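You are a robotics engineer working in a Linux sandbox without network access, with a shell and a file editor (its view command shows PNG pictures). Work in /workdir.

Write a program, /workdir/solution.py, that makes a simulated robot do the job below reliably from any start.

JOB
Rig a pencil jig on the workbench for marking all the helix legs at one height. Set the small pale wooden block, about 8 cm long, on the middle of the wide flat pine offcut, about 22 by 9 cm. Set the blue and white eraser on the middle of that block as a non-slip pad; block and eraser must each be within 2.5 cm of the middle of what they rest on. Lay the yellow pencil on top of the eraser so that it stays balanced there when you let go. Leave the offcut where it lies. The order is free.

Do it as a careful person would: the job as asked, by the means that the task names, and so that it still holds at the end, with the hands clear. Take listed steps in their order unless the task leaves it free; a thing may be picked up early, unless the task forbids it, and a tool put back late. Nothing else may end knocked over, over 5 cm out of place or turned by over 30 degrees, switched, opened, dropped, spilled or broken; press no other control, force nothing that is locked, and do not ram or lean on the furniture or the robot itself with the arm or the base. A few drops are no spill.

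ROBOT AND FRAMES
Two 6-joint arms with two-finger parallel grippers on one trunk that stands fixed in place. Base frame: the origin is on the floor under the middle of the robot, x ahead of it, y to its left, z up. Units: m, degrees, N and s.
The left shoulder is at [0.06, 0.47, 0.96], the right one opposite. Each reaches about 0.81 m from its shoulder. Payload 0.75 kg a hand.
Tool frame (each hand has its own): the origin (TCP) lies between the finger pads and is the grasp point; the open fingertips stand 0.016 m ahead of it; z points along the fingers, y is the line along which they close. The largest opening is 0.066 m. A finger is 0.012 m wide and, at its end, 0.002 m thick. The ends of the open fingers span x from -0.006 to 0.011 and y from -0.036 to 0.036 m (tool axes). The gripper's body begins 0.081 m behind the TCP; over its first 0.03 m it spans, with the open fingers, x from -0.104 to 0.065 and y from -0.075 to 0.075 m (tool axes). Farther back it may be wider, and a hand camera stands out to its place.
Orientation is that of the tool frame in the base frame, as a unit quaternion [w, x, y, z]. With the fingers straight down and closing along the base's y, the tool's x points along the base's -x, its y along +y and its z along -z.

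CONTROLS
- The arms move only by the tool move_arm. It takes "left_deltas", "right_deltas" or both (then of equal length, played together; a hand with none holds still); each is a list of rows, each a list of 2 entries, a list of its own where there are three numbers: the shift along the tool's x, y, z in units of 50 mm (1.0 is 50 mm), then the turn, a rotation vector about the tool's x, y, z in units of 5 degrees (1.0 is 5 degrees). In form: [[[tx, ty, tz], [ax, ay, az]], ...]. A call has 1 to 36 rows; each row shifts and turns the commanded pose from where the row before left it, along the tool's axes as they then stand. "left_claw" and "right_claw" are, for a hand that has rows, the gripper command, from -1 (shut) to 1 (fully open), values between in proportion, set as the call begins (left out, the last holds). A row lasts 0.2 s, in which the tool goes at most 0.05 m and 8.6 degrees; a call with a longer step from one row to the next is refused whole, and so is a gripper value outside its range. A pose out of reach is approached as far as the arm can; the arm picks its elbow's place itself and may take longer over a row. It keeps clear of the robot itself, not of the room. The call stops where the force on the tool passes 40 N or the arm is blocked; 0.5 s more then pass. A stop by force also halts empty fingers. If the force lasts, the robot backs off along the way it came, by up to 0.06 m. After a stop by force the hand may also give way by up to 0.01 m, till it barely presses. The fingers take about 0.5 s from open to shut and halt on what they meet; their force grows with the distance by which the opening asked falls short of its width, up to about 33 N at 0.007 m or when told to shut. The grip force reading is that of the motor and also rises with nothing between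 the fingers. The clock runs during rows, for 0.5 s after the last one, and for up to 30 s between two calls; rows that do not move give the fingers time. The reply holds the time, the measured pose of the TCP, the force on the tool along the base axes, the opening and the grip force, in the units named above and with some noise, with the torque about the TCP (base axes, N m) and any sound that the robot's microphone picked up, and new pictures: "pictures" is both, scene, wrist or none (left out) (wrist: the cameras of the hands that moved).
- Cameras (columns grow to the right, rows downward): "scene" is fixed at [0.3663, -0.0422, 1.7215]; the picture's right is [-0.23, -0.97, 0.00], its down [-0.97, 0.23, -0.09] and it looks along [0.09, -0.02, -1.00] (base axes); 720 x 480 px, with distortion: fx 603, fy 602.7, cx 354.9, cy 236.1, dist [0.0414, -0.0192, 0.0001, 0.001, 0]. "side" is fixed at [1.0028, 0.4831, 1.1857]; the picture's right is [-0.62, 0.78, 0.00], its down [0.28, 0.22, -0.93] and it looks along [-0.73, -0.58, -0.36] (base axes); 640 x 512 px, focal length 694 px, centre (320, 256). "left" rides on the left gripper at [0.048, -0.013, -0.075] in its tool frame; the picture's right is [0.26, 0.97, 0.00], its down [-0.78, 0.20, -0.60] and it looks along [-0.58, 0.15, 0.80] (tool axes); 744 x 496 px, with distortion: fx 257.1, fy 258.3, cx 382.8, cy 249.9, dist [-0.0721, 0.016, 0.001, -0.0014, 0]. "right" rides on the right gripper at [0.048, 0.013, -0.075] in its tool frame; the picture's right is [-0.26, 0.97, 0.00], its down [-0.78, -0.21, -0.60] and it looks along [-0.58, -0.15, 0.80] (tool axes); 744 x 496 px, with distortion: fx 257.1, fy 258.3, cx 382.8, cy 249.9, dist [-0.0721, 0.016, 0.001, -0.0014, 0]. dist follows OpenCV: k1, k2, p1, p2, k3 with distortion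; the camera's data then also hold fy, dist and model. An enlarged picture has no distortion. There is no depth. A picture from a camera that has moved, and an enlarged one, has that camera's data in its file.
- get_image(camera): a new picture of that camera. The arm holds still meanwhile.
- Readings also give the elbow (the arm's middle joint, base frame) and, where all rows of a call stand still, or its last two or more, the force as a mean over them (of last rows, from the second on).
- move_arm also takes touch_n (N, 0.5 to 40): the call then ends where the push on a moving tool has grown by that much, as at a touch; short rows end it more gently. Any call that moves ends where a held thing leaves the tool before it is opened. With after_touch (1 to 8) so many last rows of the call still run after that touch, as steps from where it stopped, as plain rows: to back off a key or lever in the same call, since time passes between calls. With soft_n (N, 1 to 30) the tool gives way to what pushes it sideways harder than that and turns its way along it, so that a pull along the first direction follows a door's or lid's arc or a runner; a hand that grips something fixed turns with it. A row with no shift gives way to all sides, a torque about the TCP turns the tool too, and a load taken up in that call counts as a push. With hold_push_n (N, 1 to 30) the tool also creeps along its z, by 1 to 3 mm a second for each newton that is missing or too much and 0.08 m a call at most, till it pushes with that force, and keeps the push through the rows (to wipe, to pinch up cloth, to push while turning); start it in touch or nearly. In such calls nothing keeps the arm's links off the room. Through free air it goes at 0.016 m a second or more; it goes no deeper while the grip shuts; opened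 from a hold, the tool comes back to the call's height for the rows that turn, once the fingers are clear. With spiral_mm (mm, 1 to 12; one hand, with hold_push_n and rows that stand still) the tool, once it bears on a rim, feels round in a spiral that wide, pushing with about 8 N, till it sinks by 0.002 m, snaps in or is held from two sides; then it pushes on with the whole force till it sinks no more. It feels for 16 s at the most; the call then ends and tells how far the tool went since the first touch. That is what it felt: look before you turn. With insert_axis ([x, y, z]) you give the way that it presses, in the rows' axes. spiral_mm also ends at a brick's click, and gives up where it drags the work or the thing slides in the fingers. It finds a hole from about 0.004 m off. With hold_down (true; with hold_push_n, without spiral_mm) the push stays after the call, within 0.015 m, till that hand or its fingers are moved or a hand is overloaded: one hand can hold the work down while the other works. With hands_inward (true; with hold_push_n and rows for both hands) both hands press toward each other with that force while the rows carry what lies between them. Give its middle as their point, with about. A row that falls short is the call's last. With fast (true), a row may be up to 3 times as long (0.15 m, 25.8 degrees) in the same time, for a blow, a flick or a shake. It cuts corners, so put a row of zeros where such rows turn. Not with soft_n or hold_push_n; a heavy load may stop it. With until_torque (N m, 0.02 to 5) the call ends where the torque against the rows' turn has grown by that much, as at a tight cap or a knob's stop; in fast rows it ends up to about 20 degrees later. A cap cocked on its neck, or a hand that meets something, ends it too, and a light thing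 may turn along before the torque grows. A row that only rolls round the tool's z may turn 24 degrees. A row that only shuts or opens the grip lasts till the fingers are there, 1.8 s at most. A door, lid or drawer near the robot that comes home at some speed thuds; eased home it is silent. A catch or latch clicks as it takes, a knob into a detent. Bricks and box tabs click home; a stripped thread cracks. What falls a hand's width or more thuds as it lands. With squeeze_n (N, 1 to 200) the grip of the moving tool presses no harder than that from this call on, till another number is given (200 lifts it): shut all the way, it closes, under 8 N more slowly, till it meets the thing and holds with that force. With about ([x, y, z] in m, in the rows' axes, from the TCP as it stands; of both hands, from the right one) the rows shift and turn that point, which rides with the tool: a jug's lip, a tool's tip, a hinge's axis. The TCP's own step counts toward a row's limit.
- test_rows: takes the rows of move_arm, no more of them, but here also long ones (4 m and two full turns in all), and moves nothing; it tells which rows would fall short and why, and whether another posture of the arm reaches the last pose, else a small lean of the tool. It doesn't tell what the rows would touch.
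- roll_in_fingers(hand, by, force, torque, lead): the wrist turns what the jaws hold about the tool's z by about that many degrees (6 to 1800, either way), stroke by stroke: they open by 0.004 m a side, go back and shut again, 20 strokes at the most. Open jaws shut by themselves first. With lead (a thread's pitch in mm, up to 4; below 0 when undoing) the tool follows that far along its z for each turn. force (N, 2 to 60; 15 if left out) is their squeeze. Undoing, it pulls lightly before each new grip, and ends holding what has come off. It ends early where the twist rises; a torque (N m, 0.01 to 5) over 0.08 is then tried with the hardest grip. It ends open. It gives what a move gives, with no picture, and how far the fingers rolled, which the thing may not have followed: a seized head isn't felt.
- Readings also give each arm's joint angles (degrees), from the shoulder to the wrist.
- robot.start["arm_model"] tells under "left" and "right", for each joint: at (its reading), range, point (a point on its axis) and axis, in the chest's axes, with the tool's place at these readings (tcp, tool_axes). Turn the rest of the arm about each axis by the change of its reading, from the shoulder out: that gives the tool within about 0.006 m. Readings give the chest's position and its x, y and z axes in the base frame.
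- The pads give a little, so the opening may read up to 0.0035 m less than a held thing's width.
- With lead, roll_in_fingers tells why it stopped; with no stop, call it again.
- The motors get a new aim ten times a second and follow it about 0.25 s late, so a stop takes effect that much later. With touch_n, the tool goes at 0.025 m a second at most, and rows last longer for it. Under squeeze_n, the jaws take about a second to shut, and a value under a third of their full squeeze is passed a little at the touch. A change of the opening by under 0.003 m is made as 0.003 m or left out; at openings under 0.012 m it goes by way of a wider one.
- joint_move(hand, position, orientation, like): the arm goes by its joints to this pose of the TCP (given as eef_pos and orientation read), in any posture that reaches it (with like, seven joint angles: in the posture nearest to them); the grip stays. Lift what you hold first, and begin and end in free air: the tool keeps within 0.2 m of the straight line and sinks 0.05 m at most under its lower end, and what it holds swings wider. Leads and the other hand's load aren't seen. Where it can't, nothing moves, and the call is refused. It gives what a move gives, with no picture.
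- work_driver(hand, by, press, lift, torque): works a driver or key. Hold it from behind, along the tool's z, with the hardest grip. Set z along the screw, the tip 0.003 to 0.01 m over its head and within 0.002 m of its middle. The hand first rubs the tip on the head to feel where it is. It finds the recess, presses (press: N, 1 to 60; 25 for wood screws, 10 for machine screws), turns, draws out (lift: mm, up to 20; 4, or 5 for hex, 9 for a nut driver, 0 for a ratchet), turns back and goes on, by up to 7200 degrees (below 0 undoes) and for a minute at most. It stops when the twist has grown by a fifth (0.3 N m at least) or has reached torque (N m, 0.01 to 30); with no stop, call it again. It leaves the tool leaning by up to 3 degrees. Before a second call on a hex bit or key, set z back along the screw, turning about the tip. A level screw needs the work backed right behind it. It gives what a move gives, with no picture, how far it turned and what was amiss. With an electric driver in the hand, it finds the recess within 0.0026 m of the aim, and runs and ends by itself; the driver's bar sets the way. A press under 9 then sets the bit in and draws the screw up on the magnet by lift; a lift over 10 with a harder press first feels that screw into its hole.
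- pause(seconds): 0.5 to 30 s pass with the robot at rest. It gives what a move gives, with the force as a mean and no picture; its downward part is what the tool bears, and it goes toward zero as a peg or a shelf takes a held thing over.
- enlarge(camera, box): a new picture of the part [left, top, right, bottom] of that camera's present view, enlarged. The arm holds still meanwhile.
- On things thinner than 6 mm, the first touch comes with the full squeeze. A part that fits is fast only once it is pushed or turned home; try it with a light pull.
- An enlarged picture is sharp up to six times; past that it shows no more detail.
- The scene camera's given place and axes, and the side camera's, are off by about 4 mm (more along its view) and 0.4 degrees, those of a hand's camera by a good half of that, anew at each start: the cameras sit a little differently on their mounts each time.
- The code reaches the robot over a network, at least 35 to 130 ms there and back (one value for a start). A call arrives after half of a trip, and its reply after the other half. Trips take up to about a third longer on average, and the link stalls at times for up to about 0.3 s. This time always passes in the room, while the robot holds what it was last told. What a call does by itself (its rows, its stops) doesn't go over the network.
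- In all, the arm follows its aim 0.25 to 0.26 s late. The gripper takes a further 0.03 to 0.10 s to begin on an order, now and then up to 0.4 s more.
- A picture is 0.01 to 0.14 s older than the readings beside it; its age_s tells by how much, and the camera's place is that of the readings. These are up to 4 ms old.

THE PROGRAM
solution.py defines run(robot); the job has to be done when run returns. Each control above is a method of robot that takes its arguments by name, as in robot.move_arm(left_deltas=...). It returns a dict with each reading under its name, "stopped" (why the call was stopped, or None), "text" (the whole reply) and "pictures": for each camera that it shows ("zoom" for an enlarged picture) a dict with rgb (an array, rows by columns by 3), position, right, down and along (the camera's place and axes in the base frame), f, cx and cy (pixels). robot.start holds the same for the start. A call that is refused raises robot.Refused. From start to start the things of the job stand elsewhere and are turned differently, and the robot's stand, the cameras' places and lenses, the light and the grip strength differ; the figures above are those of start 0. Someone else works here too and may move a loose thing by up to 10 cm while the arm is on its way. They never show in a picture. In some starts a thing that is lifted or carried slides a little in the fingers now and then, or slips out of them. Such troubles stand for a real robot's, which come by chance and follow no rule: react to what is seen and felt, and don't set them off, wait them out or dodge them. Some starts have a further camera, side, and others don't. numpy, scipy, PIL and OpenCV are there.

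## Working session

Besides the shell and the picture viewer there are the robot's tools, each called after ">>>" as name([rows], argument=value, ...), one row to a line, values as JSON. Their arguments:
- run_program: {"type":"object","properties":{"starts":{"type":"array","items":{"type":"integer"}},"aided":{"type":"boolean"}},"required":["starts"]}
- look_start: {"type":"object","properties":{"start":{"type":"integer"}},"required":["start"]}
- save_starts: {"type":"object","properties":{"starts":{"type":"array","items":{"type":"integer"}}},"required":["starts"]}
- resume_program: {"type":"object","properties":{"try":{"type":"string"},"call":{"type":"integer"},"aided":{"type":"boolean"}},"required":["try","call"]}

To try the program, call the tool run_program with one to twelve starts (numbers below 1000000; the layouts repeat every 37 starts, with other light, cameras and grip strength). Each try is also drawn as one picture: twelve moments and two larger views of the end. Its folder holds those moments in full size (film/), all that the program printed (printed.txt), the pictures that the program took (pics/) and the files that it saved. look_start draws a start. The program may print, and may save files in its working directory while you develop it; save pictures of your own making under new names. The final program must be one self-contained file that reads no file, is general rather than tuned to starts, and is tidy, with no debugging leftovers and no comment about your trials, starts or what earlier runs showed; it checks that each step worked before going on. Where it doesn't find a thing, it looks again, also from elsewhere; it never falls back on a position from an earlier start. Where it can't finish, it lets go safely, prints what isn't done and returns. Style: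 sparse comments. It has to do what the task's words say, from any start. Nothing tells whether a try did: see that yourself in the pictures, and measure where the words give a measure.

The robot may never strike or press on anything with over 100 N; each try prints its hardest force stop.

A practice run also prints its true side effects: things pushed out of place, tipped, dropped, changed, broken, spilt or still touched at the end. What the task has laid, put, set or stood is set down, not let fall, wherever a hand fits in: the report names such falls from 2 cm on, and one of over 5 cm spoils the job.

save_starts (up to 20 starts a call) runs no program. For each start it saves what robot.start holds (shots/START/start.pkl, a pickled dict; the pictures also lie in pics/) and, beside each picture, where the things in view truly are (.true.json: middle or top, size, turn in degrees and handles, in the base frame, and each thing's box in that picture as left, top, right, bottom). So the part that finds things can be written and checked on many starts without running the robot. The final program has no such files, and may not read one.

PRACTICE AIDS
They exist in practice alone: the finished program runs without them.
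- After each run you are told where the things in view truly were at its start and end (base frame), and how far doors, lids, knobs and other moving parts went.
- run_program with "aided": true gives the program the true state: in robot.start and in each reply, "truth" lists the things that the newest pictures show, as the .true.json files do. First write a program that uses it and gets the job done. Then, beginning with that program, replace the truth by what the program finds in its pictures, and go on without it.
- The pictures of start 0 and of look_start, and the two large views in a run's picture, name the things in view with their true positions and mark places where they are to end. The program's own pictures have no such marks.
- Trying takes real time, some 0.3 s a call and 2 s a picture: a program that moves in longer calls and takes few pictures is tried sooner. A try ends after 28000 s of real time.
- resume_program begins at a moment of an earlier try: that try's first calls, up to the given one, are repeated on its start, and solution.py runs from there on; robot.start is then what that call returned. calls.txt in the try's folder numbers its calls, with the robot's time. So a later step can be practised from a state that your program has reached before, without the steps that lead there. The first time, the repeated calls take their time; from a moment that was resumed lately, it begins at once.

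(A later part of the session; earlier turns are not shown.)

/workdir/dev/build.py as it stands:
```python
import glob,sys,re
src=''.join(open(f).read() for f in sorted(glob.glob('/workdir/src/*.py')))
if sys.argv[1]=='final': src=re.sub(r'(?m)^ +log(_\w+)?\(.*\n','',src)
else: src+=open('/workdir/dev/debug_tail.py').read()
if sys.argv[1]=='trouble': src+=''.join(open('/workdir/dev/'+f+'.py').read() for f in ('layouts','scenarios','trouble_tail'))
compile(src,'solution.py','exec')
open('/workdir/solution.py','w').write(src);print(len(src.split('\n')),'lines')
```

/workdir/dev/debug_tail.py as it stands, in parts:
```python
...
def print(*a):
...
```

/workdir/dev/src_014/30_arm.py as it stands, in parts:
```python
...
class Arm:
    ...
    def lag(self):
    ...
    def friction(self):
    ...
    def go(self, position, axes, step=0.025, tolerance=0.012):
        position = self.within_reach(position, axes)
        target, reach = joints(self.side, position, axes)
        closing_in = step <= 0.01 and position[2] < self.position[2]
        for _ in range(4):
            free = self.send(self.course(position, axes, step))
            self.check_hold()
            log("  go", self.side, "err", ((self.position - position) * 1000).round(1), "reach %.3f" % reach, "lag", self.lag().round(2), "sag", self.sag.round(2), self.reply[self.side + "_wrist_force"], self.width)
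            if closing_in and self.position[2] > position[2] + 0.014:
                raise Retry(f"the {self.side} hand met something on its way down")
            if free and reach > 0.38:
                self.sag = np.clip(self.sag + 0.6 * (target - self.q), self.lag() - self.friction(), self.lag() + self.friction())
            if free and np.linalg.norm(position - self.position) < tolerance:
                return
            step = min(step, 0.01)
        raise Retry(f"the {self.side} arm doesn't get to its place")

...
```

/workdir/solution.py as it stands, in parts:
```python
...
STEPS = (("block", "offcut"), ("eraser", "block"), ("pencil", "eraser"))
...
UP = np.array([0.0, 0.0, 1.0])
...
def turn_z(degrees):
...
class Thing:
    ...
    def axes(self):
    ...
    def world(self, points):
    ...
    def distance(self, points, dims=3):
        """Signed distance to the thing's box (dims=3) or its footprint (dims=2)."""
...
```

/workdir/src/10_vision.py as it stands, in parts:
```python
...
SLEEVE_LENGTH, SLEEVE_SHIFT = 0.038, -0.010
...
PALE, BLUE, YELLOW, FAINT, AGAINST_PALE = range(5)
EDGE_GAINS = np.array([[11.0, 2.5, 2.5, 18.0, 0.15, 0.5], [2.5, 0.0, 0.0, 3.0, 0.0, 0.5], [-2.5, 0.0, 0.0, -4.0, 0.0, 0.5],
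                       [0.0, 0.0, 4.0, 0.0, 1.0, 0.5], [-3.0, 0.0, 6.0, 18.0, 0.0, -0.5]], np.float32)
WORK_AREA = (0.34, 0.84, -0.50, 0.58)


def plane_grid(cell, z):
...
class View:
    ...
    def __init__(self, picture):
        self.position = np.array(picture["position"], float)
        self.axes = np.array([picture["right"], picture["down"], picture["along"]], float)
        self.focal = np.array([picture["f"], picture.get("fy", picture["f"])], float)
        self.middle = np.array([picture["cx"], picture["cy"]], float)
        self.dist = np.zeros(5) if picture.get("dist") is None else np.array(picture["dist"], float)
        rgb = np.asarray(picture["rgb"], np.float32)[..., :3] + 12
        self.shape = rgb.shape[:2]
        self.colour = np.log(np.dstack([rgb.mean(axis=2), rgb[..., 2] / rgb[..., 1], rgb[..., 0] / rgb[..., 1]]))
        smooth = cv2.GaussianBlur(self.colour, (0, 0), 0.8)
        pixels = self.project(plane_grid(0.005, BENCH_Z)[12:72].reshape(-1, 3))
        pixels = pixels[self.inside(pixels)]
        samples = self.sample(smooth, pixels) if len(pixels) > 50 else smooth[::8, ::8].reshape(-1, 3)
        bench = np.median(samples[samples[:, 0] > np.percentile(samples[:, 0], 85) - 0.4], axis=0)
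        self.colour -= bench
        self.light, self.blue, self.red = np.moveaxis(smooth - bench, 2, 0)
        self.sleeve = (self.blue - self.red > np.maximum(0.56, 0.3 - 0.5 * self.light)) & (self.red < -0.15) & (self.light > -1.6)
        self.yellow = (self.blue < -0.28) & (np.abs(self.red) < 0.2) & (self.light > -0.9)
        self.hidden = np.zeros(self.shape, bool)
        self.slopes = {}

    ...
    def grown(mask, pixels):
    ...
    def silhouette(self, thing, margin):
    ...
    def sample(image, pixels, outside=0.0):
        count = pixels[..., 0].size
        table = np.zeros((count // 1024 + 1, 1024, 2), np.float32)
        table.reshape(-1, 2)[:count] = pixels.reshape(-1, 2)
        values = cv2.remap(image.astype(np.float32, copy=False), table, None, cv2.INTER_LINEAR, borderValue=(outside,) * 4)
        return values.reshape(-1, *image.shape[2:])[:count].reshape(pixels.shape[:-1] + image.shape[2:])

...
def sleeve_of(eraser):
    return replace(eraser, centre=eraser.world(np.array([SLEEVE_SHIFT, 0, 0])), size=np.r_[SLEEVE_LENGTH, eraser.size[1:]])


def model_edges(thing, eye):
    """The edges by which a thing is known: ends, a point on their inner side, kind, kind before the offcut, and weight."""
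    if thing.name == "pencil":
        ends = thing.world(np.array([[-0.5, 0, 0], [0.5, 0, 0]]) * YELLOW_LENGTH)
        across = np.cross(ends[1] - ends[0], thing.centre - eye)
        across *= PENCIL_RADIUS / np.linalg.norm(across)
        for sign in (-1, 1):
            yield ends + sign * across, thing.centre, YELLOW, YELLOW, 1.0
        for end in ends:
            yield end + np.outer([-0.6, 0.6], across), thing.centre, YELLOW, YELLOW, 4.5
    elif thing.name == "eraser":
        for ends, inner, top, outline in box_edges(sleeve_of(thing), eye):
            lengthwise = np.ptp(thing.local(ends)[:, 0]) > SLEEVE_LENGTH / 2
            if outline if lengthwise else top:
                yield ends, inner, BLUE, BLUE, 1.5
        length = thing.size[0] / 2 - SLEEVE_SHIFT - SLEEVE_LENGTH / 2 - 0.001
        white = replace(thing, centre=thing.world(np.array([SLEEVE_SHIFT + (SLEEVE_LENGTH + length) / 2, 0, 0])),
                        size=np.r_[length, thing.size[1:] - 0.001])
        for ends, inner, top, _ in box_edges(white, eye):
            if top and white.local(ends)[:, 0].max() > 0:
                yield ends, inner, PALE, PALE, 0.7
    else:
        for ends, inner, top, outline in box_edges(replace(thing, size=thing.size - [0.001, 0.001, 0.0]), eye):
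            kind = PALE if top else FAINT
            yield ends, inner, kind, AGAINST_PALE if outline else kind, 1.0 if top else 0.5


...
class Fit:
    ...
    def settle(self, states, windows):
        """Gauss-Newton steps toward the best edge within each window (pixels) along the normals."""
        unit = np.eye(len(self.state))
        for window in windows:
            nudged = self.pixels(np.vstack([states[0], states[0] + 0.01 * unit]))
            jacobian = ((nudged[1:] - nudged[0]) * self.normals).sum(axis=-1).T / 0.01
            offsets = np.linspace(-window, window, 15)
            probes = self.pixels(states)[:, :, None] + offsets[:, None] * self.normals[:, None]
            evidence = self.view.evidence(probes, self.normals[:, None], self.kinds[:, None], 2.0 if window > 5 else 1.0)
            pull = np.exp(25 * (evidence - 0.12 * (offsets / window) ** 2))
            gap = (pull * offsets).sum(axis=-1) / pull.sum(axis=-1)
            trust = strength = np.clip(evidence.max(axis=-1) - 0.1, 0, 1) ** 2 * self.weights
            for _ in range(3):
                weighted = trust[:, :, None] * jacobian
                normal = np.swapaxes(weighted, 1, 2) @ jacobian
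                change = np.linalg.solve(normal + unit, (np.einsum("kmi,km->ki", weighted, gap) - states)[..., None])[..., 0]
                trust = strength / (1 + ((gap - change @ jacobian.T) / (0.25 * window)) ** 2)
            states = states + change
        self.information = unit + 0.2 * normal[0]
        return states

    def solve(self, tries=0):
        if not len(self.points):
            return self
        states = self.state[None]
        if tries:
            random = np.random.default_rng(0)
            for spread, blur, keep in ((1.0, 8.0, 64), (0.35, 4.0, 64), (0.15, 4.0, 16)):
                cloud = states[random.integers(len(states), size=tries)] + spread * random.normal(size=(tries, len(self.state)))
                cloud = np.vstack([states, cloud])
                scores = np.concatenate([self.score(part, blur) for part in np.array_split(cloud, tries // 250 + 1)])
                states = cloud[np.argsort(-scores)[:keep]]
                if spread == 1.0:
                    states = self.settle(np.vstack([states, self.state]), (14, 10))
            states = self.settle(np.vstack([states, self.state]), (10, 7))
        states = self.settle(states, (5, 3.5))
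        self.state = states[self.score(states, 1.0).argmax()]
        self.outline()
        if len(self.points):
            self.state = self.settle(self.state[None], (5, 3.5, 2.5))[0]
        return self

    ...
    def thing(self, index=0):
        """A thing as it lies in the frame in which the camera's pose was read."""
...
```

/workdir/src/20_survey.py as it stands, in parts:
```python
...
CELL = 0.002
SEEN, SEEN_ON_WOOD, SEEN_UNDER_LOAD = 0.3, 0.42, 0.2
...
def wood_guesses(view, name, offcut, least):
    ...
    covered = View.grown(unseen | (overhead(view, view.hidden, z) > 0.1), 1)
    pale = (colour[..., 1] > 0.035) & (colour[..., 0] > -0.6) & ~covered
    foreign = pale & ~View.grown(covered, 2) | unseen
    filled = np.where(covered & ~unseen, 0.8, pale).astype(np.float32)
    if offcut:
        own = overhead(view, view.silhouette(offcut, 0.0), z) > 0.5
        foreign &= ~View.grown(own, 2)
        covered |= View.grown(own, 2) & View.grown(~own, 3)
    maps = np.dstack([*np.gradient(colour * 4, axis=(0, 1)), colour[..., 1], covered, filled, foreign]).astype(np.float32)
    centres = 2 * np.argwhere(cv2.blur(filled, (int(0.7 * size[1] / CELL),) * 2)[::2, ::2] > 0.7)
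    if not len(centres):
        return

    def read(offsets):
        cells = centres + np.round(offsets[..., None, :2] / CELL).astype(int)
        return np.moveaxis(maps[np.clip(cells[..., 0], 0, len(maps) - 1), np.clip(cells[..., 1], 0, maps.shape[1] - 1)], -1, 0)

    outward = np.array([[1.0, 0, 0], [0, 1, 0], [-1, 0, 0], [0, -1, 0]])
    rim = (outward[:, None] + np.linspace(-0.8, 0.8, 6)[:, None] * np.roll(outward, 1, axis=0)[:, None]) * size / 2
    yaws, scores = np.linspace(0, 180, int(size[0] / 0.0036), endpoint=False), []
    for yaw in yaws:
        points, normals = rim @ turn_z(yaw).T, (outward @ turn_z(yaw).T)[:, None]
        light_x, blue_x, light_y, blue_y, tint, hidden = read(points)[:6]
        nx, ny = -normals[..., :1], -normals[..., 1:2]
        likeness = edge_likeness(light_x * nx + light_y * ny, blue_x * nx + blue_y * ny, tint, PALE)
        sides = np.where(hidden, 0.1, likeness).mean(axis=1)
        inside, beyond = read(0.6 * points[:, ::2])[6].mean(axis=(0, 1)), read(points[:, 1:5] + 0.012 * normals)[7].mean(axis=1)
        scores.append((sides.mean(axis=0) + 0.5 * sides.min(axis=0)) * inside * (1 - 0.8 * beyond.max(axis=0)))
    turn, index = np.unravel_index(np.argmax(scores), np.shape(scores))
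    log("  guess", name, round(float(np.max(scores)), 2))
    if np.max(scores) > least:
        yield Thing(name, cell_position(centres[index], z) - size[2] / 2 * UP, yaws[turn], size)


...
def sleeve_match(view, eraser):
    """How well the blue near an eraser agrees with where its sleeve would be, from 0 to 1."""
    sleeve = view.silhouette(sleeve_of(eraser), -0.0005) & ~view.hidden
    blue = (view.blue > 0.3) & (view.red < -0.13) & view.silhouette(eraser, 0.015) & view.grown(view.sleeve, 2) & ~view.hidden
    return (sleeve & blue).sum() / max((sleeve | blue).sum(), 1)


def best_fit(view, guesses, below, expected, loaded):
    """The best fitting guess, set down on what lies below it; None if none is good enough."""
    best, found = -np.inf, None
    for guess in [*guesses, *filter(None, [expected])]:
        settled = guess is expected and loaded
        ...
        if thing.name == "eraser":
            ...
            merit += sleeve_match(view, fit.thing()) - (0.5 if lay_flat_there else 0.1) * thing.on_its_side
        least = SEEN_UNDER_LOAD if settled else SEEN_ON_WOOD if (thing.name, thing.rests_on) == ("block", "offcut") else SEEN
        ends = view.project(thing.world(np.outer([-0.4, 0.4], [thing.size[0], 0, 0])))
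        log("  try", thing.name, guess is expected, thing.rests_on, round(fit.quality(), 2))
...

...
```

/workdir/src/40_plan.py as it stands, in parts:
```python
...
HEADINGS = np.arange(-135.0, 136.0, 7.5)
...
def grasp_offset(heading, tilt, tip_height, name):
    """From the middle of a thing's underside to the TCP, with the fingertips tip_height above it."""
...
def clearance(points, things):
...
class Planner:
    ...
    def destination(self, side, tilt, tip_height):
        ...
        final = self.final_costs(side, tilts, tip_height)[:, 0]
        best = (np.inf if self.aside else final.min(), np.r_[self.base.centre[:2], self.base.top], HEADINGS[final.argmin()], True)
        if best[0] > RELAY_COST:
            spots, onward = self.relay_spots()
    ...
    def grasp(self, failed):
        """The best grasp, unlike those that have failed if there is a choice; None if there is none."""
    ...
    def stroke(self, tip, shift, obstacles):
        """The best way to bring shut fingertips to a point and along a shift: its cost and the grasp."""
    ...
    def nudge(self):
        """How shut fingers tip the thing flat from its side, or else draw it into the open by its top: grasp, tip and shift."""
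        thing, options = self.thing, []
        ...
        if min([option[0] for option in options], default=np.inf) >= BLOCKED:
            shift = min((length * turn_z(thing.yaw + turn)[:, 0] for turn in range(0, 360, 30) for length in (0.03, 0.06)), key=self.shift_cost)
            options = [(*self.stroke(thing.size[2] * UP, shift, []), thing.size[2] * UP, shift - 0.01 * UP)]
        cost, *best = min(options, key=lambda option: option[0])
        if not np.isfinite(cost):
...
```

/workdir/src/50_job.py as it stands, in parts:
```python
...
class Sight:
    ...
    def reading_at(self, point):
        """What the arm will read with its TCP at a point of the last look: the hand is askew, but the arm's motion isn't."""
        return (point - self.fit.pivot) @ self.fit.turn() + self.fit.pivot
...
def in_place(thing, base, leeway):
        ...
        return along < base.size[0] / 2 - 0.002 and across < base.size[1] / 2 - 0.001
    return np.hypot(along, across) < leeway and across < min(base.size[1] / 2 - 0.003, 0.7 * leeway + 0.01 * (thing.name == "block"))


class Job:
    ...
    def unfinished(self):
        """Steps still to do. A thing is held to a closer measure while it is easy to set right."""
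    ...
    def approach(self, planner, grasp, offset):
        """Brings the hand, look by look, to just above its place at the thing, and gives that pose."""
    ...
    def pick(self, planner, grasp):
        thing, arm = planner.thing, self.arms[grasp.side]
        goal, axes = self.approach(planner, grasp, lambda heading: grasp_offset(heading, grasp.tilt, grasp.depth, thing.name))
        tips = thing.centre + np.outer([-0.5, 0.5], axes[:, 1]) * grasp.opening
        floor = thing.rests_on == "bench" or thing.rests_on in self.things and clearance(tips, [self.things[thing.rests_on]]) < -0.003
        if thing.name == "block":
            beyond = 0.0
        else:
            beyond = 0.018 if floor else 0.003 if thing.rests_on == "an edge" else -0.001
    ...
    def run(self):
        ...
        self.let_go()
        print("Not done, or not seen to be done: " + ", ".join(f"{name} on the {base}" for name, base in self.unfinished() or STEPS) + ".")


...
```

```bash
cd /workdir && python - <<'E'
def sub(f,a,b,n=1):
    s=open(f).read(); assert s.count(a)==n,(f,a,s.count(a)); open(f,'w').write(s.replace(a,b))
V,SV,A,P,J='src/10_vision.py','src/20_survey.py','src/30_arm.py','src/40_plan.py','src/50_job.py'
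sub(V,"""EDGE_GAINS = np.array([[11.0, 2.5, 2.5, 18.0, 0.15, 0.5], [2.5, 0.0, 0.0, 3.0, 0.0, 0.5], [-2.5, 0.0, 0.0, -4.0, 0.0, 0.5],
                       [0.0, 0.0, 4.0, 0.0, 1.0, 0.5], [-3.0, 0.0, 6.0, 18.0, 0.0, -0.5]], np.float32)""",
"""EDGE_GAINS = np.array([[11.0, 2.5, 2.5, 18.0, 0.15, 0.5],
                       [2.5, 0.0, 0.0, 3.0, 0.0, 0.5],
                       [-2.5, 0.0, 0.0, -4.0, 0.0, 0.5],
                       [0.0, 0.0, 4.0, 0.0, 1.0, 0.5],
                       [-3.0, 0.0, 6.0, 18.0, 0.0, -0.5]], np.float32)""")
sub(V,"""        self.sleeve = (self.blue - self.red > np.maximum(0.56, 0.3 - 0.5 * self.light)) & (self.red < -0.15) & (self.light > -1.6)
""","""        strong_blue = self.blue - self.red > np.maximum(0.56, 0.3 - 0.5 * self.light)
        self.sleeve = strong_blue & (self.red < -0.15) & (self.light > -1.6)
""")
sub(V,"""        values = cv2.remap(image.astype(np.float32, copy=False), table, None, cv2.INTER_LINEAR, borderValue=(outside,) * 4)
""","""        values = cv2.remap(np.asarray(image, np.float32), table, None, cv2.INTER_LINEAR, borderValue=(outside,) * 4)
""")
sub(V,"""    return replace(eraser, centre=eraser.world(np.array([SLEEVE_SHIFT, 0, 0])), size=np.r_[SLEEVE_LENGTH, eraser.size[1:]])
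""","""    centre = eraser.world(np.array([SLEEVE_SHIFT, 0, 0]))
    return replace(eraser, centre=centre, size=np.r_[SLEEVE_LENGTH, eraser.size[1:]])
""")
sub(V,'''"""The edges by which a thing is known: ends, a point on their inner side, kind, kind before the offcut, and weight."""''',
'''"""The edges by which a thing is known: ends, a point on their inner side, kind, kind before the offcut, weight."""''')
sub(V,"""            evidence = self.view.evidence(probes, self.normals[:, None], self.kinds[:, None], 2.0 if window > 5 else 1.0)
""","""            blur = 2.0 if window > 5 else 1.0
            evidence = self.view.evidence(probes, self.normals[:, None], self.kinds[:, None], blur)
""")
sub(V,"""                change = np.linalg.solve(normal + unit, (np.einsum("kmi,km->ki", weighted, gap) - states)[..., None])[..., 0]
""","""                gradient = np.einsum("kmi,km->ki", weighted, gap) - states
                change = np.linalg.solve(normal + unit, gradient[..., None])[..., 0]
""")
sub(V,"""                cloud = states[random.integers(len(states), size=tries)] + spread * random.normal(size=(tries, len(self.state)))
                cloud = np.vstack([states, cloud])
""","""                parents = states[random.integers(len(states), size=tries)]
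                cloud = np.vstack([states, parents + spread * random.normal(size=parents.shape)])
""")
sub(SV,"""    maps = np.dstack([*np.gradient(colour * 4, axis=(0, 1)), colour[..., 1], covered, filled, foreign]).astype(np.float32)
""","""    slopes = np.gradient(colour * 4, axis=(0, 1))
    maps = np.dstack([*slopes, colour[..., 1], covered, filled, foreign]).astype(np.float32)
""")
sub(SV,"""        cells = centres + np.round(offsets[..., None, :2] / CELL).astype(int)
        return np.moveaxis(maps[np.clip(cells[..., 0], 0, len(maps) - 1), np.clip(cells[..., 1], 0, maps.shape[1] - 1)], -1, 0)
""","""        cells = np.clip(centres + np.round(offsets[..., None, :2] / CELL).astype(int), 0, np.array(maps.shape[:2]) - 1)
        return np.moveaxis(maps[cells[..., 0], cells[..., 1]], -1, 0)
""")
sub(SV,"""        inside, beyond = read(0.6 * points[:, ::2])[6].mean(axis=(0, 1)), read(points[:, 1:5] + 0.012 * normals)[7].mean(axis=1)
""","""        inside = read(0.6 * points[:, ::2])[6].mean(axis=(0, 1))
        beyond = read(points[:, 1:5] + 0.012 * normals)[7].mean(axis=1)
""")
sub(SV,"""    blue = (view.blue > 0.3) & (view.red < -0.13) & view.silhouette(eraser, 0.015) & view.grown(view.sleeve, 2) & ~view.hidden
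""","""    near = view.silhouette(eraser, 0.015) & view.grown(view.sleeve, 2) & ~view.hidden
    blue = (view.blue > 0.3) & (view.red < -0.13) & near
""")
sub(SV,"""        least = SEEN_UNDER_LOAD if settled else SEEN_ON_WOOD if (thing.name, thing.rests_on) == ("block", "offcut") else SEEN
""","""        wood_on_wood = (thing.name, thing.rests_on) == ("block", "offcut")
        least = SEEN_UNDER_LOAD if settled else SEEN_ON_WOOD if wood_on_wood else SEEN
""")
sub(A,"""                self.sag = np.clip(self.sag + 0.6 * (target - self.q), self.lag() - self.friction(), self.lag() + self.friction())
""","""                lag, friction = self.lag(), self.friction()
                self.sag = np.clip(self.sag + 0.6 * (target - self.q), lag - friction, lag + friction)
""")
sub(P,"""        best = (np.inf if self.aside else final.min(), np.r_[self.base.centre[:2], self.base.top], HEADINGS[final.argmin()], True)
""","""        on_base = np.r_[self.base.centre[:2], self.base.top]
        best = (np.inf if self.aside else final.min(), on_base, HEADINGS[final.argmin()], True)
""")
sub(P,'''"""How shut fingers tip the thing flat from its side, or else draw it into the open by its top: grasp, tip and shift."""''',
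'''"""How shut fingers tip the thing flat, or else draw it into the open by its top: grasp, tip and shift."""''')
sub(P,"""            shift = min((length * turn_z(thing.yaw + turn)[:, 0] for turn in range(0, 360, 30) for length in (0.03, 0.06)), key=self.shift_cost)
            options = [(*self.stroke(thing.size[2] * UP, shift, []), thing.size[2] * UP, shift - 0.01 * UP)]
""","""            shifts = [length * turn_z(thing.yaw + turn)[:, 0] for turn in range(0, 360, 30) for length in (0.03, 0.06)]
            tip, shift = thing.size[2] * UP, min(shifts, key=self.shift_cost)
            options = [(*self.stroke(tip, shift, []), tip, shift - 0.01 * UP)]
""")
sub(J,'''"""What the arm will read with its TCP at a point of the last look: the hand is askew, but the arm's motion isn't."""''',
'''"""What the arm will read at a point of the last look: the hand is askew, but the arm's motion isn't."""''')
sub(J,"""    return np.hypot(along, across) < leeway and across < min(base.size[1] / 2 - 0.003, 0.7 * leeway + 0.01 * (thing.name == "block"))
""","""    sideways = leeway if thing.name == "block" else min(0.7 * leeway, base.size[1] / 2 - 0.003)
    return np.hypot(along, across) < leeway and across < sideways
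""")
sub(J,"""        goal, axes = self.approach(planner, grasp, lambda heading: grasp_offset(heading, grasp.tilt, grasp.depth, thing.name))
        tips = thing.centre + np.outer([-0.5, 0.5], axes[:, 1]) * grasp.opening
        floor = thing.rests_on == "bench" or thing.rests_on in self.things and clearance(tips, [self.things[thing.rests_on]]) < -0.003
""","""        goal, axes = self.approach(planner, grasp,
                                   lambda heading: grasp_offset(heading, grasp.tilt, grasp.depth, thing.name))
        tips = thing.centre + np.outer([-0.5, 0.5], axes[:, 1]) * grasp.opening
        support = self.things.get(thing.rests_on)
        floor = thing.rests_on == "bench" or support and support.distance(tips, 2).min() < -0.003
""")
sub(J,"""        print("Not done, or not seen to be done: " + ", ".join(f"{name} on the {base}" for name, base in self.unfinished() or STEPS) + ".")
""","""        left = ", ".join(f"{name} on the {base}" for name, base in self.unfinished() or STEPS)
        print(f"Not done, or not seen to be done: {left}.")
""")
E
python dev/build.py final && awk 'length>120{print FNR": "length": "$0}' solution.py | cut -c1-200; cd dev; YAW=83 python rp.py 019_start114 | tail -3; cd ..; sed -n '975,1295p' solution.py
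```

```text
1299 lines
241 offcut [0.49  0.027 0.81 ] 3 bench | block [0.497 0.028 0.838] 83 offcut | eraser [0.49  0.026 0.863] 76 block | pencil [0.672 0.305 0.804] 164 bench
243 offcut [0.49  0.027 0.81 ] 3 bench | block [0.497 0.028 0.838] 83 offcut | eraser [0.49  0.026 0.863] 76 block | pencil [0.672 0.305 0.804] 164 bench
301 offcut [0.49  0.027 0.81 ] 3 bench | block [0.497 0.027 0.838] 83 offcut | eraser [0.491 0.026 0.863] 76 block | pencil [0.488 0.027 0.873] 88 eraser

    def nudge(self):
        """How shut fingers tip the thing flat, or else draw it into the open by its top: grasp, tip and shift."""
        thing, options = self.thing, []
        for way in (thing.axes[:, 1], -thing.axes[:, 1]) if thing.on_its_side else ():
            tip, shift = 0.012 * UP - 0.022 * way, 0.052 * way + 0.014 * UP
            cost, grasp = self.stroke(tip, shift, [thing])
            if self.room(thing.centre + tip) > 0.012 and clearance(thing.centre + tip, self.around) > 0.01:
                options.append((cost + self.shift_cost(0.045 * way), grasp, tip, shift))
        if min([option[0] for option in options], default=np.inf) >= BLOCKED:
            shifts = [length * turn_z(thing.yaw + turn)[:, 0] for turn in range(0, 360, 30) for length in (0.03, 0.06)]
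            tip, shift = thing.size[2] * UP, min(shifts, key=self.shift_cost)
            options = [(*self.stroke(tip, shift, []), tip, shift - 0.01 * UP)]
        cost, *best = min(options, key=lambda option: option[0])
        if not np.isfinite(cost):
            raise Retry(f"there is no way to get at the {self.name}")
        return best


# ---------------------------------------------------------------- the job

TRAVEL_Z = 0.95
SQUEEZE = 20.0
MOST_MOVES = 16


class Sight:
    """Follows from look to look where the things lie as one arm's readings would have it."""

    def __init__(self, robot, arm, things, earlier=None):
        self.robot, self.arm, self.things = robot, arm, things
        self.covariance = doubts([(0.002, 0.001, 2.5) if thing.rests_on != "an edge" else (0.004, 0.006, 5.0)
                                  for thing in things], camera=(3.5, 0.009))
        self.mean = np.zeros(len(self.covariance))
        if earlier:
            self.mean[3:6] = 0.6 * earlier.mean[3:6]
        self.fit = None

    def take_last(self):
        """The last thing leaves the bench with the hand, which is about to change its posture."""
        self.things, self.mean = self.things[:-1], self.mean[:-4] * 0.7
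        self.covariance = self.covariance[:-4, :-4] + doubts([(0.0, 0.0, 0.0)] * len(self.things), camera=(2.5, 0.006))

    def look(self, name=None, least=0.33, held=None):
        """Takes a picture; raises Retry if it shows that the named thing isn't in its place."""
        view = View(self.robot.get_image(camera=self.arm.side)["pictures"][self.arm.side])
        view.hide_fingers()
        if held and held.name == "pencil":
            view.hide(view.silhouette(replace(held, size=held.size * [0.9, 1, 1]), 0.008) & (view.blue < -0.25), 3)
        elif held:
            view.hide(view.silhouette(held, 0.004), 3)
        covariance = self.covariance + doubts([(0.0007, 0.0003, 0.7)] * len(self.things), camera=(0.6, 0.0015))
        self.fit = Fit(view, self.things, covariance, self.mean, self.arm.position).solve(tries=2000)
        self.mean, self.covariance = self.fit.values(), self.fit.covariance()
        if name is None:
            return None
        index = [thing.name for thing in self.things].index(name)
        if self.fit.quality(index) < least:
            raise Retry(f"the {name} isn't where it should be", lost=name)
        return self.fit.thing(index)

    def reading_at(self, point):
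        """What the arm will read at a point of the last look: the hand is askew, but the arm's motion isn't."""
        return (point - self.fit.pivot) @ self.fit.turn() + self.fit.pivot

    def located_picture(self):
        """A picture with its camera's pose set right by the things that are known."""
        if self.things:
            self.look()
        picture = dict(self.robot.get_image(camera=self.arm.side)["pictures"][self.arm.side])
        turn, pivot = Rotation.from_rotvec(self.mean[:3]).as_matrix(), self.arm.position
        picture["position"] = (picture["position"] - pivot - self.mean[3:6]) @ turn + pivot
        picture.update({axis: picture[axis] @ turn for axis in ("right", "down", "along")})
        return picture


def in_place(thing, base, leeway):
    along, across, _ = np.abs(base.local(thing.centre))
    if thing.rests_on != base.name or thing.on_its_side:
        return False
    if thing.name == "pencil":
        return along < base.size[0] / 2 - 0.002 and across < base.size[1] / 2 - 0.001
    sideways = leeway if thing.name == "block" else min(0.7 * leeway, base.size[1] / 2 - 0.003)
    return np.hypot(along, across) < leeway and across < sideways


class Job:
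    def __init__(self, robot):
        self.robot = robot
        self.arms = {side: Arm(robot, side) for side in SIDES}
        self.things, self.room, self.overview = {}, None, None
        self.failed = {name: [] for name in SIZES}
        self.placings = dict.fromkeys(SIZES, 0)
        self.sight, self.way_back, self.refuted = None, None, None
        self.vain_searches = 0

    def park(self, arm):
        place = np.array([0.33, np.sign(SHOULDERS[arm.side][1]) * 0.52, 1.0])
        if np.linalg.norm(arm.position - place) > 0.04:
            if arm.position[2] < TRAVEL_Z - 0.02:
                arm.go(np.r_[arm.position[:2], TRAVEL_Z], arm.axes, 0.015, tolerance=0.02)
            arm.go(place, tool_axes(0, 10), 0.04, tolerance=0.03)

    def withdraw(self):
        """Puts back what a hand still holds, and takes both arms out of the scene camera's view."""
        for arm in self.arms.values():
            if arm.holding:
                start, axes, level = self.way_back
                arm.go(np.r_[arm.position[:2], level], arm.axes, 0.012)
                arm.go(np.r_[start[:2], level], axes)
                arm.go(start + 0.02 * UP, axes, 0.01)
                self.release(arm, start, axes)
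        for arm in self.arms.values():
            self.park(arm)

    def close_up(self, centre, radius):
        corners = self.overview.project(centre + radius * np.array([[1, 1, 0], [1, -1, 0], [-1, 1, 0], [-1, -1, 0]]))
        box = np.clip([corners.min(axis=0), corners.max(axis=0)], 0, self.overview.shape[::-1])
        return self.robot.enlarge(camera="scene", box=box.ravel().astype(int).tolist())["pictures"]["zoom"]

    def search(self, things):
        """Looks for missing things with each hand from above the bench, and gives those that it finds."""
        marks, found = {name: thing for name, thing in things.items() if thing.rests_on == "bench"}, {}
        for arm in self.arms.values():
            for y in (0.7, 0.25):
                if len(things | found) < len(SIZES):
                    arm.go(np.array([0.47, y * SHOULDERS[arm.side][1], 1.0]), tool_axes(0, 10), 0.04, tolerance=0.03)
                    picture = Sight(self.robot, arm, list(marks.values()), self.sight).located_picture()
                    seen = find_all(picture, marks | found, self.things, least=0.7)
                    found = {name: thing for name, thing in seen.items() if name not in things}
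            self.park(arm)
        return found

    def overhead_survey(self, known):
        picture = self.robot.get_image(camera="scene")["pictures"]["scene"]
        self.overview, things = View(picture), find_all(picture, known, self.things)
        sure = known | {name: thing for name, thing in things.items()
                        if thing.rests_on == self.things.get(name, thing).rests_on == "bench"}
        if "offcut" in things and len(sure) < len(SIZES):
            things |= find_all(self.close_up(things["offcut"].centre + 0.04 * UP, 0.11), sure, self.things)
        return things

    def survey(self):
        things, wrong, self.refuted = self.overhead_survey({}), self.refuted, None
        # What shows again where a close look didn't find it lies lower than it seems, or is something else.
        if wrong and wrong.name in things and np.linalg.norm(things[wrong.name].centre - wrong.centre) < 0.004:
            thing = things.pop(wrong.name)
            if thing.rests_on in things:
                lower = [other for other in things.values() if other.top < thing.foot - 0.005]
                things[thing.name] = rested(thing, self.overview.position, lower)
        if len(things) < len(SIZES):
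            things = self.overhead_survey(self.search(things))
        if len(things) < len(SIZES):
            self.vain_searches += 1
            raise Retry("can't see the " + " and the ".join(name for name in SIZES if name not in things))
        self.things, self.room = things, room_map(self.overview, things)

    def unfinished(self):
        """Steps still to do. A thing is held to a closer measure while it is easy to set right."""
        steps = []
        for name, base in STEPS:
            leeway = 0.022 if bears_something(name, self.things) or self.placings[name] > 1 else 0.015
            if not {name, base} <= set(self.things) or not in_place(self.things[name], self.things[base], leeway):
                steps.append((name, base))
        return steps

    def next_move(self):
        """The thing to move, and its base, or None if it only has to be laid aside for now."""
        name, base = self.unfinished()[0]
        support = self.things[base]
        landing = replace(self.things[name], centre=support.centre, yaw=support.yaw)
        for later in list(SIZES)[list(SIZES).index(name) + 1:]:
            thing = self.things[later]
            if (clearance(thing.rim(), [self.things[name]]) < 0.002
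                    or thing.top > support.top - 0.002 and clearance(thing.rim(), [landing]) < 0.02):
                name, base = later, None
        thing = self.things[name]
        return name, None if thing.rests_on == "an edge" or thing.on_its_side else base

    def approach(self, planner, grasp, offset):
        """Brings the hand, look by look, to just above its place at the thing, and gives that pose."""
        def pose(seen):
            heading = grasp.heading + (seen.yaw - thing.yaw if grasp.opening else 0.0)
            return np.r_[seen.centre[:2], seen.foot] + offset(heading), tool_axes(heading, grasp.tilt)

        thing, arm = planner.thing, self.arms[grasp.side]
        self.sight = Sight(self.robot, arm, planner.others + [thing], self.sight)
        goal, axes = pose(thing)
        arm.grip(grasp.opening)
        goal = np.r_[goal[:2] - 0.02 * turn_z(grasp.heading)[:2, 0], max(goal[2] + 0.09, TRAVEL_Z - 0.02)]
        for step, height in ((0.04, 0.0), (0.01, 0.05), (0.01, 0.025), (0.005, 0.01)):
            arm.go(goal + height * UP, axes, step)
            goal, axes = pose(self.sight.look(thing.name))
            goal = self.sight.reading_at(goal)
        return goal, axes

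    def pick(self, planner, grasp):
        thing, arm = planner.thing, self.arms[grasp.side]
        goal, axes = self.approach(planner, grasp,
                                   lambda heading: grasp_offset(heading, grasp.tilt, grasp.depth, thing.name))
        tips = thing.centre + np.outer([-0.5, 0.5], axes[:, 1]) * grasp.opening
        support = self.things.get(thing.rests_on)
        floor = thing.rests_on == "bench" or support and support.distance(tips, 2).min() < -0.003
        if thing.name == "block":
            beyond = 0.0
        else:
            beyond = 0.018 if floor else 0.003 if thing.rests_on == "an edge" else -0.001
        contact = arm.lower(goal - beyond * UP, axes)
        if contact is not None and contact > goal[2] + 0.008:
            raise Retry(f"the fingers met something above the {thing.name}")
        if thing.name == "pencil":
            arm.relieve()
        elif contact is not None:
            arm.ease(contact + 0.002)
        del self.things[thing.name]
        arm.grip(0.0, squeeze_n=SQUEEZE)
        if not -0.005 < arm.width - thing.size[1] < (-0.0002 if thing.name == "pencil" else 0.003):
            arm.grip(grasp.opening)
            raise Retry(f"the fingers didn't shut on the {thing.name}")
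        arm.holding = thing.name

    def release(self, arm, goal, axes, highest=np.inf):
        """Sets the held thing down by touch, and opens once the fingertips no longer press on anything."""
        contact = arm.lower(goal - 0.025 * UP, axes)
        if contact is None or not -0.012 < contact - goal[2] < highest:
            raise Retry(f"the {arm.holding} doesn't come to rest where it should")
        arm.ease(contact + 0.0013)
        arm.holding = None
        arm.grip(arm.width + 0.017)
        arm.go(arm.position + 0.035 * UP, axes, 0.007)

    def pencil_slide(self, heading, height):
        """From the eraser's middle to the held pencil's, along the pencil, as the scene camera sees its ends."""
        pencil = Thing("pencil", self.things["eraser"].centre + height * UP, heading, np.array(SIZES["pencil"]))
        view = View(self.close_up(pencil.centre, 0.11))
        view.hide_fingers()
        fit = Fit(view, [pencil], doubts([(0.012, 0.0, 3.0)])).solve(tries=1000)
        slide = pencil.local(fit.thing().centre)[0]
        return pencil.axes[:, 0] * (slide if fit.quality() > SEEN and abs(slide) > 0.004 else 0.0)

    def transfer(self, planner, grasp):
        thing, name, arm = planner.thing, planner.name, self.arms[grasp.side]
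        _, spot, heading, final = planner.destination(grasp.side, grasp.tilt, grasp.depth)
        base = planner.base.name if final else None
        self.pick(planner, grasp)
        self.sight.take_last()

        offset, axes = grasp_offset(heading, grasp.tilt, grasp.depth, name), tool_axes(heading, grasp.tilt)
        level = max(max(other.top for other in planner.others) + 0.035, spot[2] + HOVER, thing.foot + 0.03) + offset[2]
        self.way_back = arm.position, arm.axes, level
        arm.go(np.r_[arm.position[:2], level], arm.axes, 0.012)
        arm.go(np.r_[(spot + offset)[:2], level + 0.005], axes)
        for height in (0.025, 0.012):
            now = heading_of(arm.axes)
            middle = arm.position - grasp_offset(now, grasp.tilt, grasp.depth, name) + thing.size[2] / 2 * UP
            seen = self.sight.look(base, 0.12, Thing(name, middle, now, thing.size))
            if final:
                goal = self.sight.reading_at(seen.centre + offset) + seen.size[2] / 2 * UP
            else:
                goal = self.sight.reading_at(self.sight.fit.as_read(spot) + offset)
            if base == "eraser" and height < 0.02:
                goal -= self.pencil_slide(heading, arm.position[2] - goal[2] + 0.01)
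            arm.go(goal + height * UP, axes, 0.008 if height > 0.02 else 0.004)
        self.release(arm, goal, axes, 0.015 if final else np.inf)
        self.placings[name] += final
        yaw = heading + 180 * (abs(wrap(thing.yaw - grasp.heading)) > 90)
        self.things[name] = Thing(name, spot + thing.size[2] / 2 * UP, yaw, thing.size, rests_on=base or "bench")

    def nudge(self, planner):
        grasp, tip, shift = planner.nudge()
        thing, arm = planner.thing, self.arms[grasp.side]
        goal, axes = self.approach(planner, grasp, lambda heading: tip - tool_axes(heading, grasp.tilt) @ FINGERTIP)
        del self.things[thing.name]
        if shift[2] > 0:
            arm.go(goal, axes, 0.004)
        elif arm.lower(goal - 0.018 * UP, axes) is None:
            raise Retry(f"the fingers didn't meet the {thing.name}")
        arm.send(arm.course(arm.within_reach(arm.position + shift, axes), axes, 0.003))

    def advance(self):
        name, base = self.next_move()
        planner = Planner(self.things, name, base, self.room)
        thing = planner.thing
        grasp = None if thing.on_its_side and thing.rests_on == "bench" else planner.grasp(self.failed[name])
        if grasp is None:
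            self.nudge(planner)
        else:
            self.failed[name].append(grasp)
            self.transfer(planner, grasp)
        self.failed[name].clear()

    def let_go(self):
        """Sets down what is still held right where the hand is."""
        for arm in self.arms.values():
            if arm.holding:
                with suppress(Retry, self.robot.Refused):
                    arm.lower(np.r_[arm.position[:2], BENCH_Z - 0.01], arm.axes)
                arm.holding = None
                arm.grip(OPEN)
        with suppress(Retry, self.robot.Refused):
            self.withdraw()

    def run(self):
        for moves in range(MOST_MOVES + 1):
            try:
                self.withdraw()
                self.survey()
                if not self.unfinished():
                    print("The jig is rigged.")
                    return
                if moves < MOST_MOVES:
                    self.advance()
            except (Retry, self.robot.Refused) as trouble:
                print(f"Trouble: {trouble}.")
                self.refuted = self.things.pop(getattr(trouble, "lost", None), None)
                if self.vain_searches > 2:
                    break
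        self.let_go()
        left = ", ".join(f"{name} on the {base}" for name, base in self.unfinished() or STEPS)
        print(f"Not done, or not seen to be done: {left}.")
```

```bash
cd /workdir && rm -rf dev/src_021 && cp -r src dev/src_021 && python dev/build.py debug
```

```text
1390 lines
```

>>> run_program(starts=[123,124,125,126,127,128,129,130,131,132,133,134], aided=true)

```text
start 123: the program ran to its end; ended at 260 s after 208 calls; force stops 0; side effects: none; picture: runs/021_start123/film.png
truly, at the start (base frame, m): riser block middle [0.435, 0.043, 0.819], turned 0.0 degrees; pine offcut middle [0.471, 0.247, 0.809], turned -122.0 degrees; eraser middle [0.457, -0.132, 0.806], turned 0.0 degrees; pencil middle [0.611, 0.315, 0.803], turned -92.0 degrees
truly, at the end (base frame, m): riser block middle [0.474, 0.247, 0.838], turned 47.0 degrees; pine offcut middle [0.471, 0.247, 0.809], turned -122.0 degrees; eraser middle [0.477, 0.248, 0.863], turned -134.0 degrees; pencil middle [0.481, 0.251, 0.872], turned 47.0 degrees
The jig is rigged.

start 124: the program ran to its end; ended at 187 s after 152 calls; force stops 0; side effects: none; picture: runs/021_start124/film.png
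truly, at the start (base frame, m): riser block middle [0.614, -0.075, 0.819], turned 0.0 degrees; pine offcut middle [0.538, 0.072, 0.809], turned 130.0 degrees; eraser middle [0.625, -0.124, 0.806], turned 0.0 degrees; pencil middle [0.598, 0.314, 0.803], turned 5.0 degrees
truly, at the end (base frame, m): riser block middle [0.542, 0.074, 0.838], turned 36.0 degrees; pine offcut middle [0.538, 0.072, 0.809], turned 130.0 degrees; eraser middle [0.545, 0.074, 0.863], turned 37.0 degrees; pencil middle [0.549, 0.075, 0.872], turned 20.0 degrees
truly, parts that move: second batten screw turns from 0 (shut) to 1800 (open) degrees: 1440 at the start, 1440 to 1440 on the way, 1440 at the end; second screw shank slides from 0 (shut) to 14 (open) mm: 11.2 at the start, 11.2 to 11.2 on the way, 11.2 at the end; third screw shank slides from 0 (shut) to 14 (open) mm: 11.2 at the start, 11.2 to 11.2 on the way, 11.2 at the end; first batten screw turns from 0 (shut) to 1800 (open) degrees: -0 at the start, -0 to -0 on the way, -0 at the end
The jig is rigged.

start 125: the program ran to its end; ended at 345 s after 243 calls; force stops 0; side effects: none; picture: runs/021_start125/film.png
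truly, at the start (base frame, m): riser block middle [0.467, -0.099, 0.819], turned 0.0 degrees; pine offcut middle [0.578, 0.018, 0.809], turned 164.0 degrees; eraser middle [0.644, -0.113, 0.806], turned 0.0 degrees; pencil middle [0.478, 0.224, 0.803], turned 2.0 degrees
truly, at the end (base frame, m): riser block middle [0.582, 0.013, 0.838], turned 142.0 degrees; pine offcut middle [0.578, 0.018, 0.809], turned 164.0 degrees; eraser middle [0.582, 0.01, 0.863], turned 142.0 degrees; pencil middle [0.585, 0.007, 0.872], turned -38.0 degrees
truly, parts that move: first batten screw turns from 0 (shut) to 1800 (open) degrees: -0 at the start, -0 to -0 on the way, -0 at the end; second screw shank slides from 0 (shut) to 14 (open) mm: 11.2 at the start, 11.2 to 11.2 on the way, 11.2 at the end
Trouble: the eraser isn't where it should be.
The jig is rigged.

start 126: the program ran to its end; ended at 235 s after 205 calls; force stops 0; side effects: none; picture: runs/021_start126/film.png
truly, at the start (base frame, m): riser block middle [0.612, -0.051, 0.819], turned 0.0 degrees; pine offcut middle [0.535, 0.136, 0.809], turned 4.0 degrees; eraser middle [0.501, 0.054, 0.806], turned 0.0 degrees; pencil middle [0.507, 0.308, 0.803], turned 163.0 degrees
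truly, at the end (base frame, m): riser block middle [0.538, 0.136, 0.838], turned 153.0 degrees; pine offcut middle [0.535, 0.136, 0.809], turned 3.0 degrees; eraser middle [0.542, 0.135, 0.863], turned -34.0 degrees; pencil middle [0.541, 0.14, 0.872], turned 138.0 degrees
truly, parts that move: first batten screw turns from 0 (shut) to 1800 (open) degrees: -0 at the start, -0 to -0 on the way, -0 at the end
The jig is rigged.

start 127: the program ran to its end; ended at 250 s after 203 calls; force stops 0; side effects: none; picture: runs/021_start127/film.png
truly, at the start (base frame, m): riser block middle [0.667, -0.186, 0.819], turned 0.0 degrees; pine offcut middle [0.493, -0.082, 0.809], turned 25.0 degrees; eraser middle [0.423, -0.267, 0.806], turned 0.0 degrees; pencil middle [0.479, 0.061, 0.803], turned -7.0 degrees
truly, at the end (base frame, m): riser block middle [0.497, -0.076, 0.838], turned 21.0 degrees; pine offcut middle [0.493, -0.082, 0.809], turned 25.0 degrees; eraser middle [0.495, -0.072, 0.863], turned 23.0 degrees; pencil middle [0.498, -0.069, 0.872], turned -159.0 degrees
truly, parts that move: first batten screw turns from 0 (shut) to 1800 (open) degrees: -0 at the start, -0 to -0 on the way, -0 at the end; second screw shank slides from 0 (shut) to 14 (open) mm: 11.2 at the start, 11.2 to 11.2 on the way, 11.2 at the end
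The jig is rigged.

start 128: the program ran to its end; ended at 304 s after 239 calls; force stops 0; side effects: none; picture: runs/021_start128/film.png
truly, at the start (base frame, m): riser block middle [0.517, 0.017, 0.819], turned 0.0 degrees; pine offcut middle [0.606, 0.135, 0.809], turned -164.0 degrees; eraser middle [0.619, -0.141, 0.806], turned 0.0 degrees; pencil middle [0.593, 0.338, 0.803], turned 142.0 degrees
truly, at the end (base frame, m): riser block middle [0.613, 0.132, 0.838], turned -26.0 degrees; pine offcut middle [0.606, 0.135, 0.809], turned -164.0 degrees; eraser middle [0.615, 0.13, 0.863], turned 152.0 degrees; pencil middle [0.612, 0.129, 0.872], turned 153.0 degrees
truly, parts that move: first batten screw turns from 0 (shut) to 1800 (open) degrees: -0 at the start, -0 to -0 on the way, -0 at the end
[75 97] STOPPED stopped in row 9 (right hand): the held thing left the tool; the commanded pose is now the measured one
Trouble: the eraser isn't in the fingers.
The jig is rigged.

start 129: the program ran to its end; ended at 249 s after 198 calls; force stops 0; side effects: none; picture: runs/021_start129/film.png
truly, at the start (base frame, m): riser block middle [0.641, -0.178, 0.819], turned 0.0 degrees; pine offcut middle [0.555, -0.047, 0.809], turned 170.0 degrees; eraser middle [0.637, -0.232, 0.806], turned 0.0 degrees; pencil middle [0.504, 0.155, 0.803], turned 167.0 degrees
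truly, at the end (base frame, m): riser block middle [0.562, -0.046, 0.838], turned 37.0 degrees; pine offcut middle [0.555, -0.047, 0.809], turned 170.0 degrees; eraser middle [0.564, -0.047, 0.863], turned 36.0 degrees; pencil middle [0.563, -0.049, 0.872], turned 36.0 degrees
truly, parts that move: first batten screw turns from 0 (shut) to 1800 (open) degrees: -0 at the start, -0 to -0 on the way, -0 at the end; second screw shank slides from 0 (shut) to 14 (open) mm: 11.2 at the start, 11.2 to 11.2 on the way, 11.2 at the end
The jig is rigged.

start 130: the program ran to its end; ended at 251 s after 212 calls; force stops 0; side effects: none; picture: runs/021_start130/film.png
truly, at the start (base frame, m): riser block middle [0.651, -0.167, 0.819], turned 0.0 degrees; pine offcut middle [0.533, -0.048, 0.809], turned 8.0 degrees; eraser middle [0.581, -0.313, 0.806], turned 0.0 degrees; pencil middle [0.494, 0.115, 0.803], turned -95.0 degrees
truly, at the end (base frame, m): riser block middle [0.533, -0.051, 0.838], turned 38.0 degrees; pine offcut middle [0.533, -0.048, 0.809], turned 8.0 degrees; eraser middle [0.537, -0.052, 0.863], turned 42.0 degrees; pencil middle [0.535, -0.058, 0.872], turned -133.0 degrees
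truly, parts that move: first batten screw turns from 0 (shut) to 1800 (open) degrees: -0 at the start, -0 to -0 on the way, -0 at the end; second batten screw turns from 0 (shut) to 1800 (open) degrees: 1440 at the start, 1440 to 1440 on the way, 1440 at the end; second screw shank slides from 0 (shut) to 14 (open) mm: 11.2 at the start, 11.2 to 11.2 on the way, 11.2 at the end
The jig is rigged.

start 131: the program ran to its end; ended at 267 s after 215 calls; force stops 0; side effects: none; picture: runs/021_start131/film.png
truly, at the start (base frame, m): riser block middle [0.451, -0.034, 0.819], turned 0.0 degrees; pine offcut middle [0.579, 0.137, 0.809], turned 6.0 degrees; eraser middle [0.571, -0.14, 0.806], turned 0.0 degrees; pencil middle [0.534, 0.285, 0.803], turned -39.0 degrees
truly, at the end (base frame, m): riser block middle [0.58, 0.136, 0.838], turned -23.0 degrees; pine offcut middle [0.579, 0.137, 0.809], turned 6.0 degrees; eraser middle [0.584, 0.135, 0.863], turned 151.0 degrees; pencil middle [0.583, 0.135, 0.872], turned -29.0 degrees
truly, parts that move: second batten screw turns from 0 (shut) to 1800 (open) degrees: 1440 at the start, 1440 to 1440 on the way, 1440 at the end; second screw shank slides from 0 (shut) to 14 (open) mm: 11.2 at the start, 11.2 to 11.2 on the way, 11.2 at the end; third batten screw turns from 0 (shut) to 1800 (open) degrees: 1440 at the start, 1440 to 1440 on the way, 1440 at the end
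The jig is rigged.

start 132: the program ran to its end; ended at 368 s after 236 calls; force stops 0; side effects: none; picture: runs/021_start132/film.png
truly, at the start (base frame, m): riser block middle [0.521, -0.187, 0.819], turned 0.0 degrees; pine offcut middle [0.549, 0.02, 0.809], turned -22.0 degrees; eraser middle [0.683, -0.166, 0.806], turned 0.0 degrees; pencil middle [0.668, 0.219, 0.803], turned 95.0 degrees
truly, at the end (base frame, m): riser block middle [0.55, 0.022, 0.838], turned 42.0 degrees; pine offcut middle [0.549, 0.02, 0.809], turned -22.0 degrees; eraser middle [0.556, 0.02, 0.863], turned 42.0 degrees; pencil middle [0.554, 0.026, 0.872], turned -180.0 degrees
truly, parts that move: first batten screw turns from 0 (shut) to 1800 (open) degrees: -0 at the start, -0 to -0 on the way, -0 at the end; second screw shank slides from 0 (shut) to 14 (open) mm: 11.2 at the start, 11.2 to 11.2 on the way, 11.2 at the end; spare bar clamp sliding jaw slides from 0 (shut) to 178 (open) mm: 55 at the start, 55 to 55 on the way, 55 at the end; spare bar clamp trigger turns from 0 (shut) to 22 (open) degrees: -0 at the start, -0 to -0 on the way, -0 at the end; spare bar clamp release tab turns from 0 (shut) to 18 (open) degrees: -0 at the start, -0 to -0 on the way, -0 at the end
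Trouble: the pencil isn't where it should be.
Trouble: the pencil isn't where it should be.
Trouble: the pencil isn't where it should be.
Trouble: the pencil isn't where it should be.
Trouble: the pencil isn't where it should be.
Trouble: the pencil isn't where it should be.
The jig is rigged.

start 133: the program ran to its end; ended at 302 s after 253 calls; force stops 0; side effects: none; picture: runs/021_start133/film.png
truly, at the start (base frame, m): riser block middle [0.611, -0.058, 0.819], turned 0.0 degrees; pine offcut middle [0.613, 0.05, 0.809], turned 16.0 degrees; eraser middle [0.6, -0.239, 0.806], turned 0.0 degrees; pencil middle [0.604, 0.203, 0.803], turned 14.0 degrees
truly, at the end (base frame, m): riser block middle [0.614, 0.051, 0.838], turned 155.0 degrees; pine offcut middle [0.613, 0.05, 0.809], turned 16.0 degrees; eraser middle [0.619, 0.05, 0.863], turned 144.0 degrees; pencil middle [0.623, 0.049, 0.872], turned -37.0 degrees
The jig is rigged.

start 134: the program ran to its end; ended at 193 s after 155 calls; force stops 0; side effects: none; picture: runs/021_start134/film.png
truly, at the start (base frame, m): riser block middle [0.494, -0.005, 0.819], turned 0.0 degrees; pine offcut middle [0.531, 0.166, 0.809], turned 173.0 degrees; eraser middle [0.592, -0.008, 0.806], turned 0.0 degrees; pencil middle [0.495, 0.326, 0.803], turned -120.0 degrees
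truly, at the end (base frame, m): riser block middle [0.532, 0.167, 0.838], turned -10.0 degrees; pine offcut middle [0.531, 0.166, 0.809], turned 173.0 degrees; eraser middle [0.529, 0.165, 0.863], turned -6.0 degrees; pencil middle [0.529, 0.167, 0.872], turned 175.0 degrees
The jig is rigged.
```

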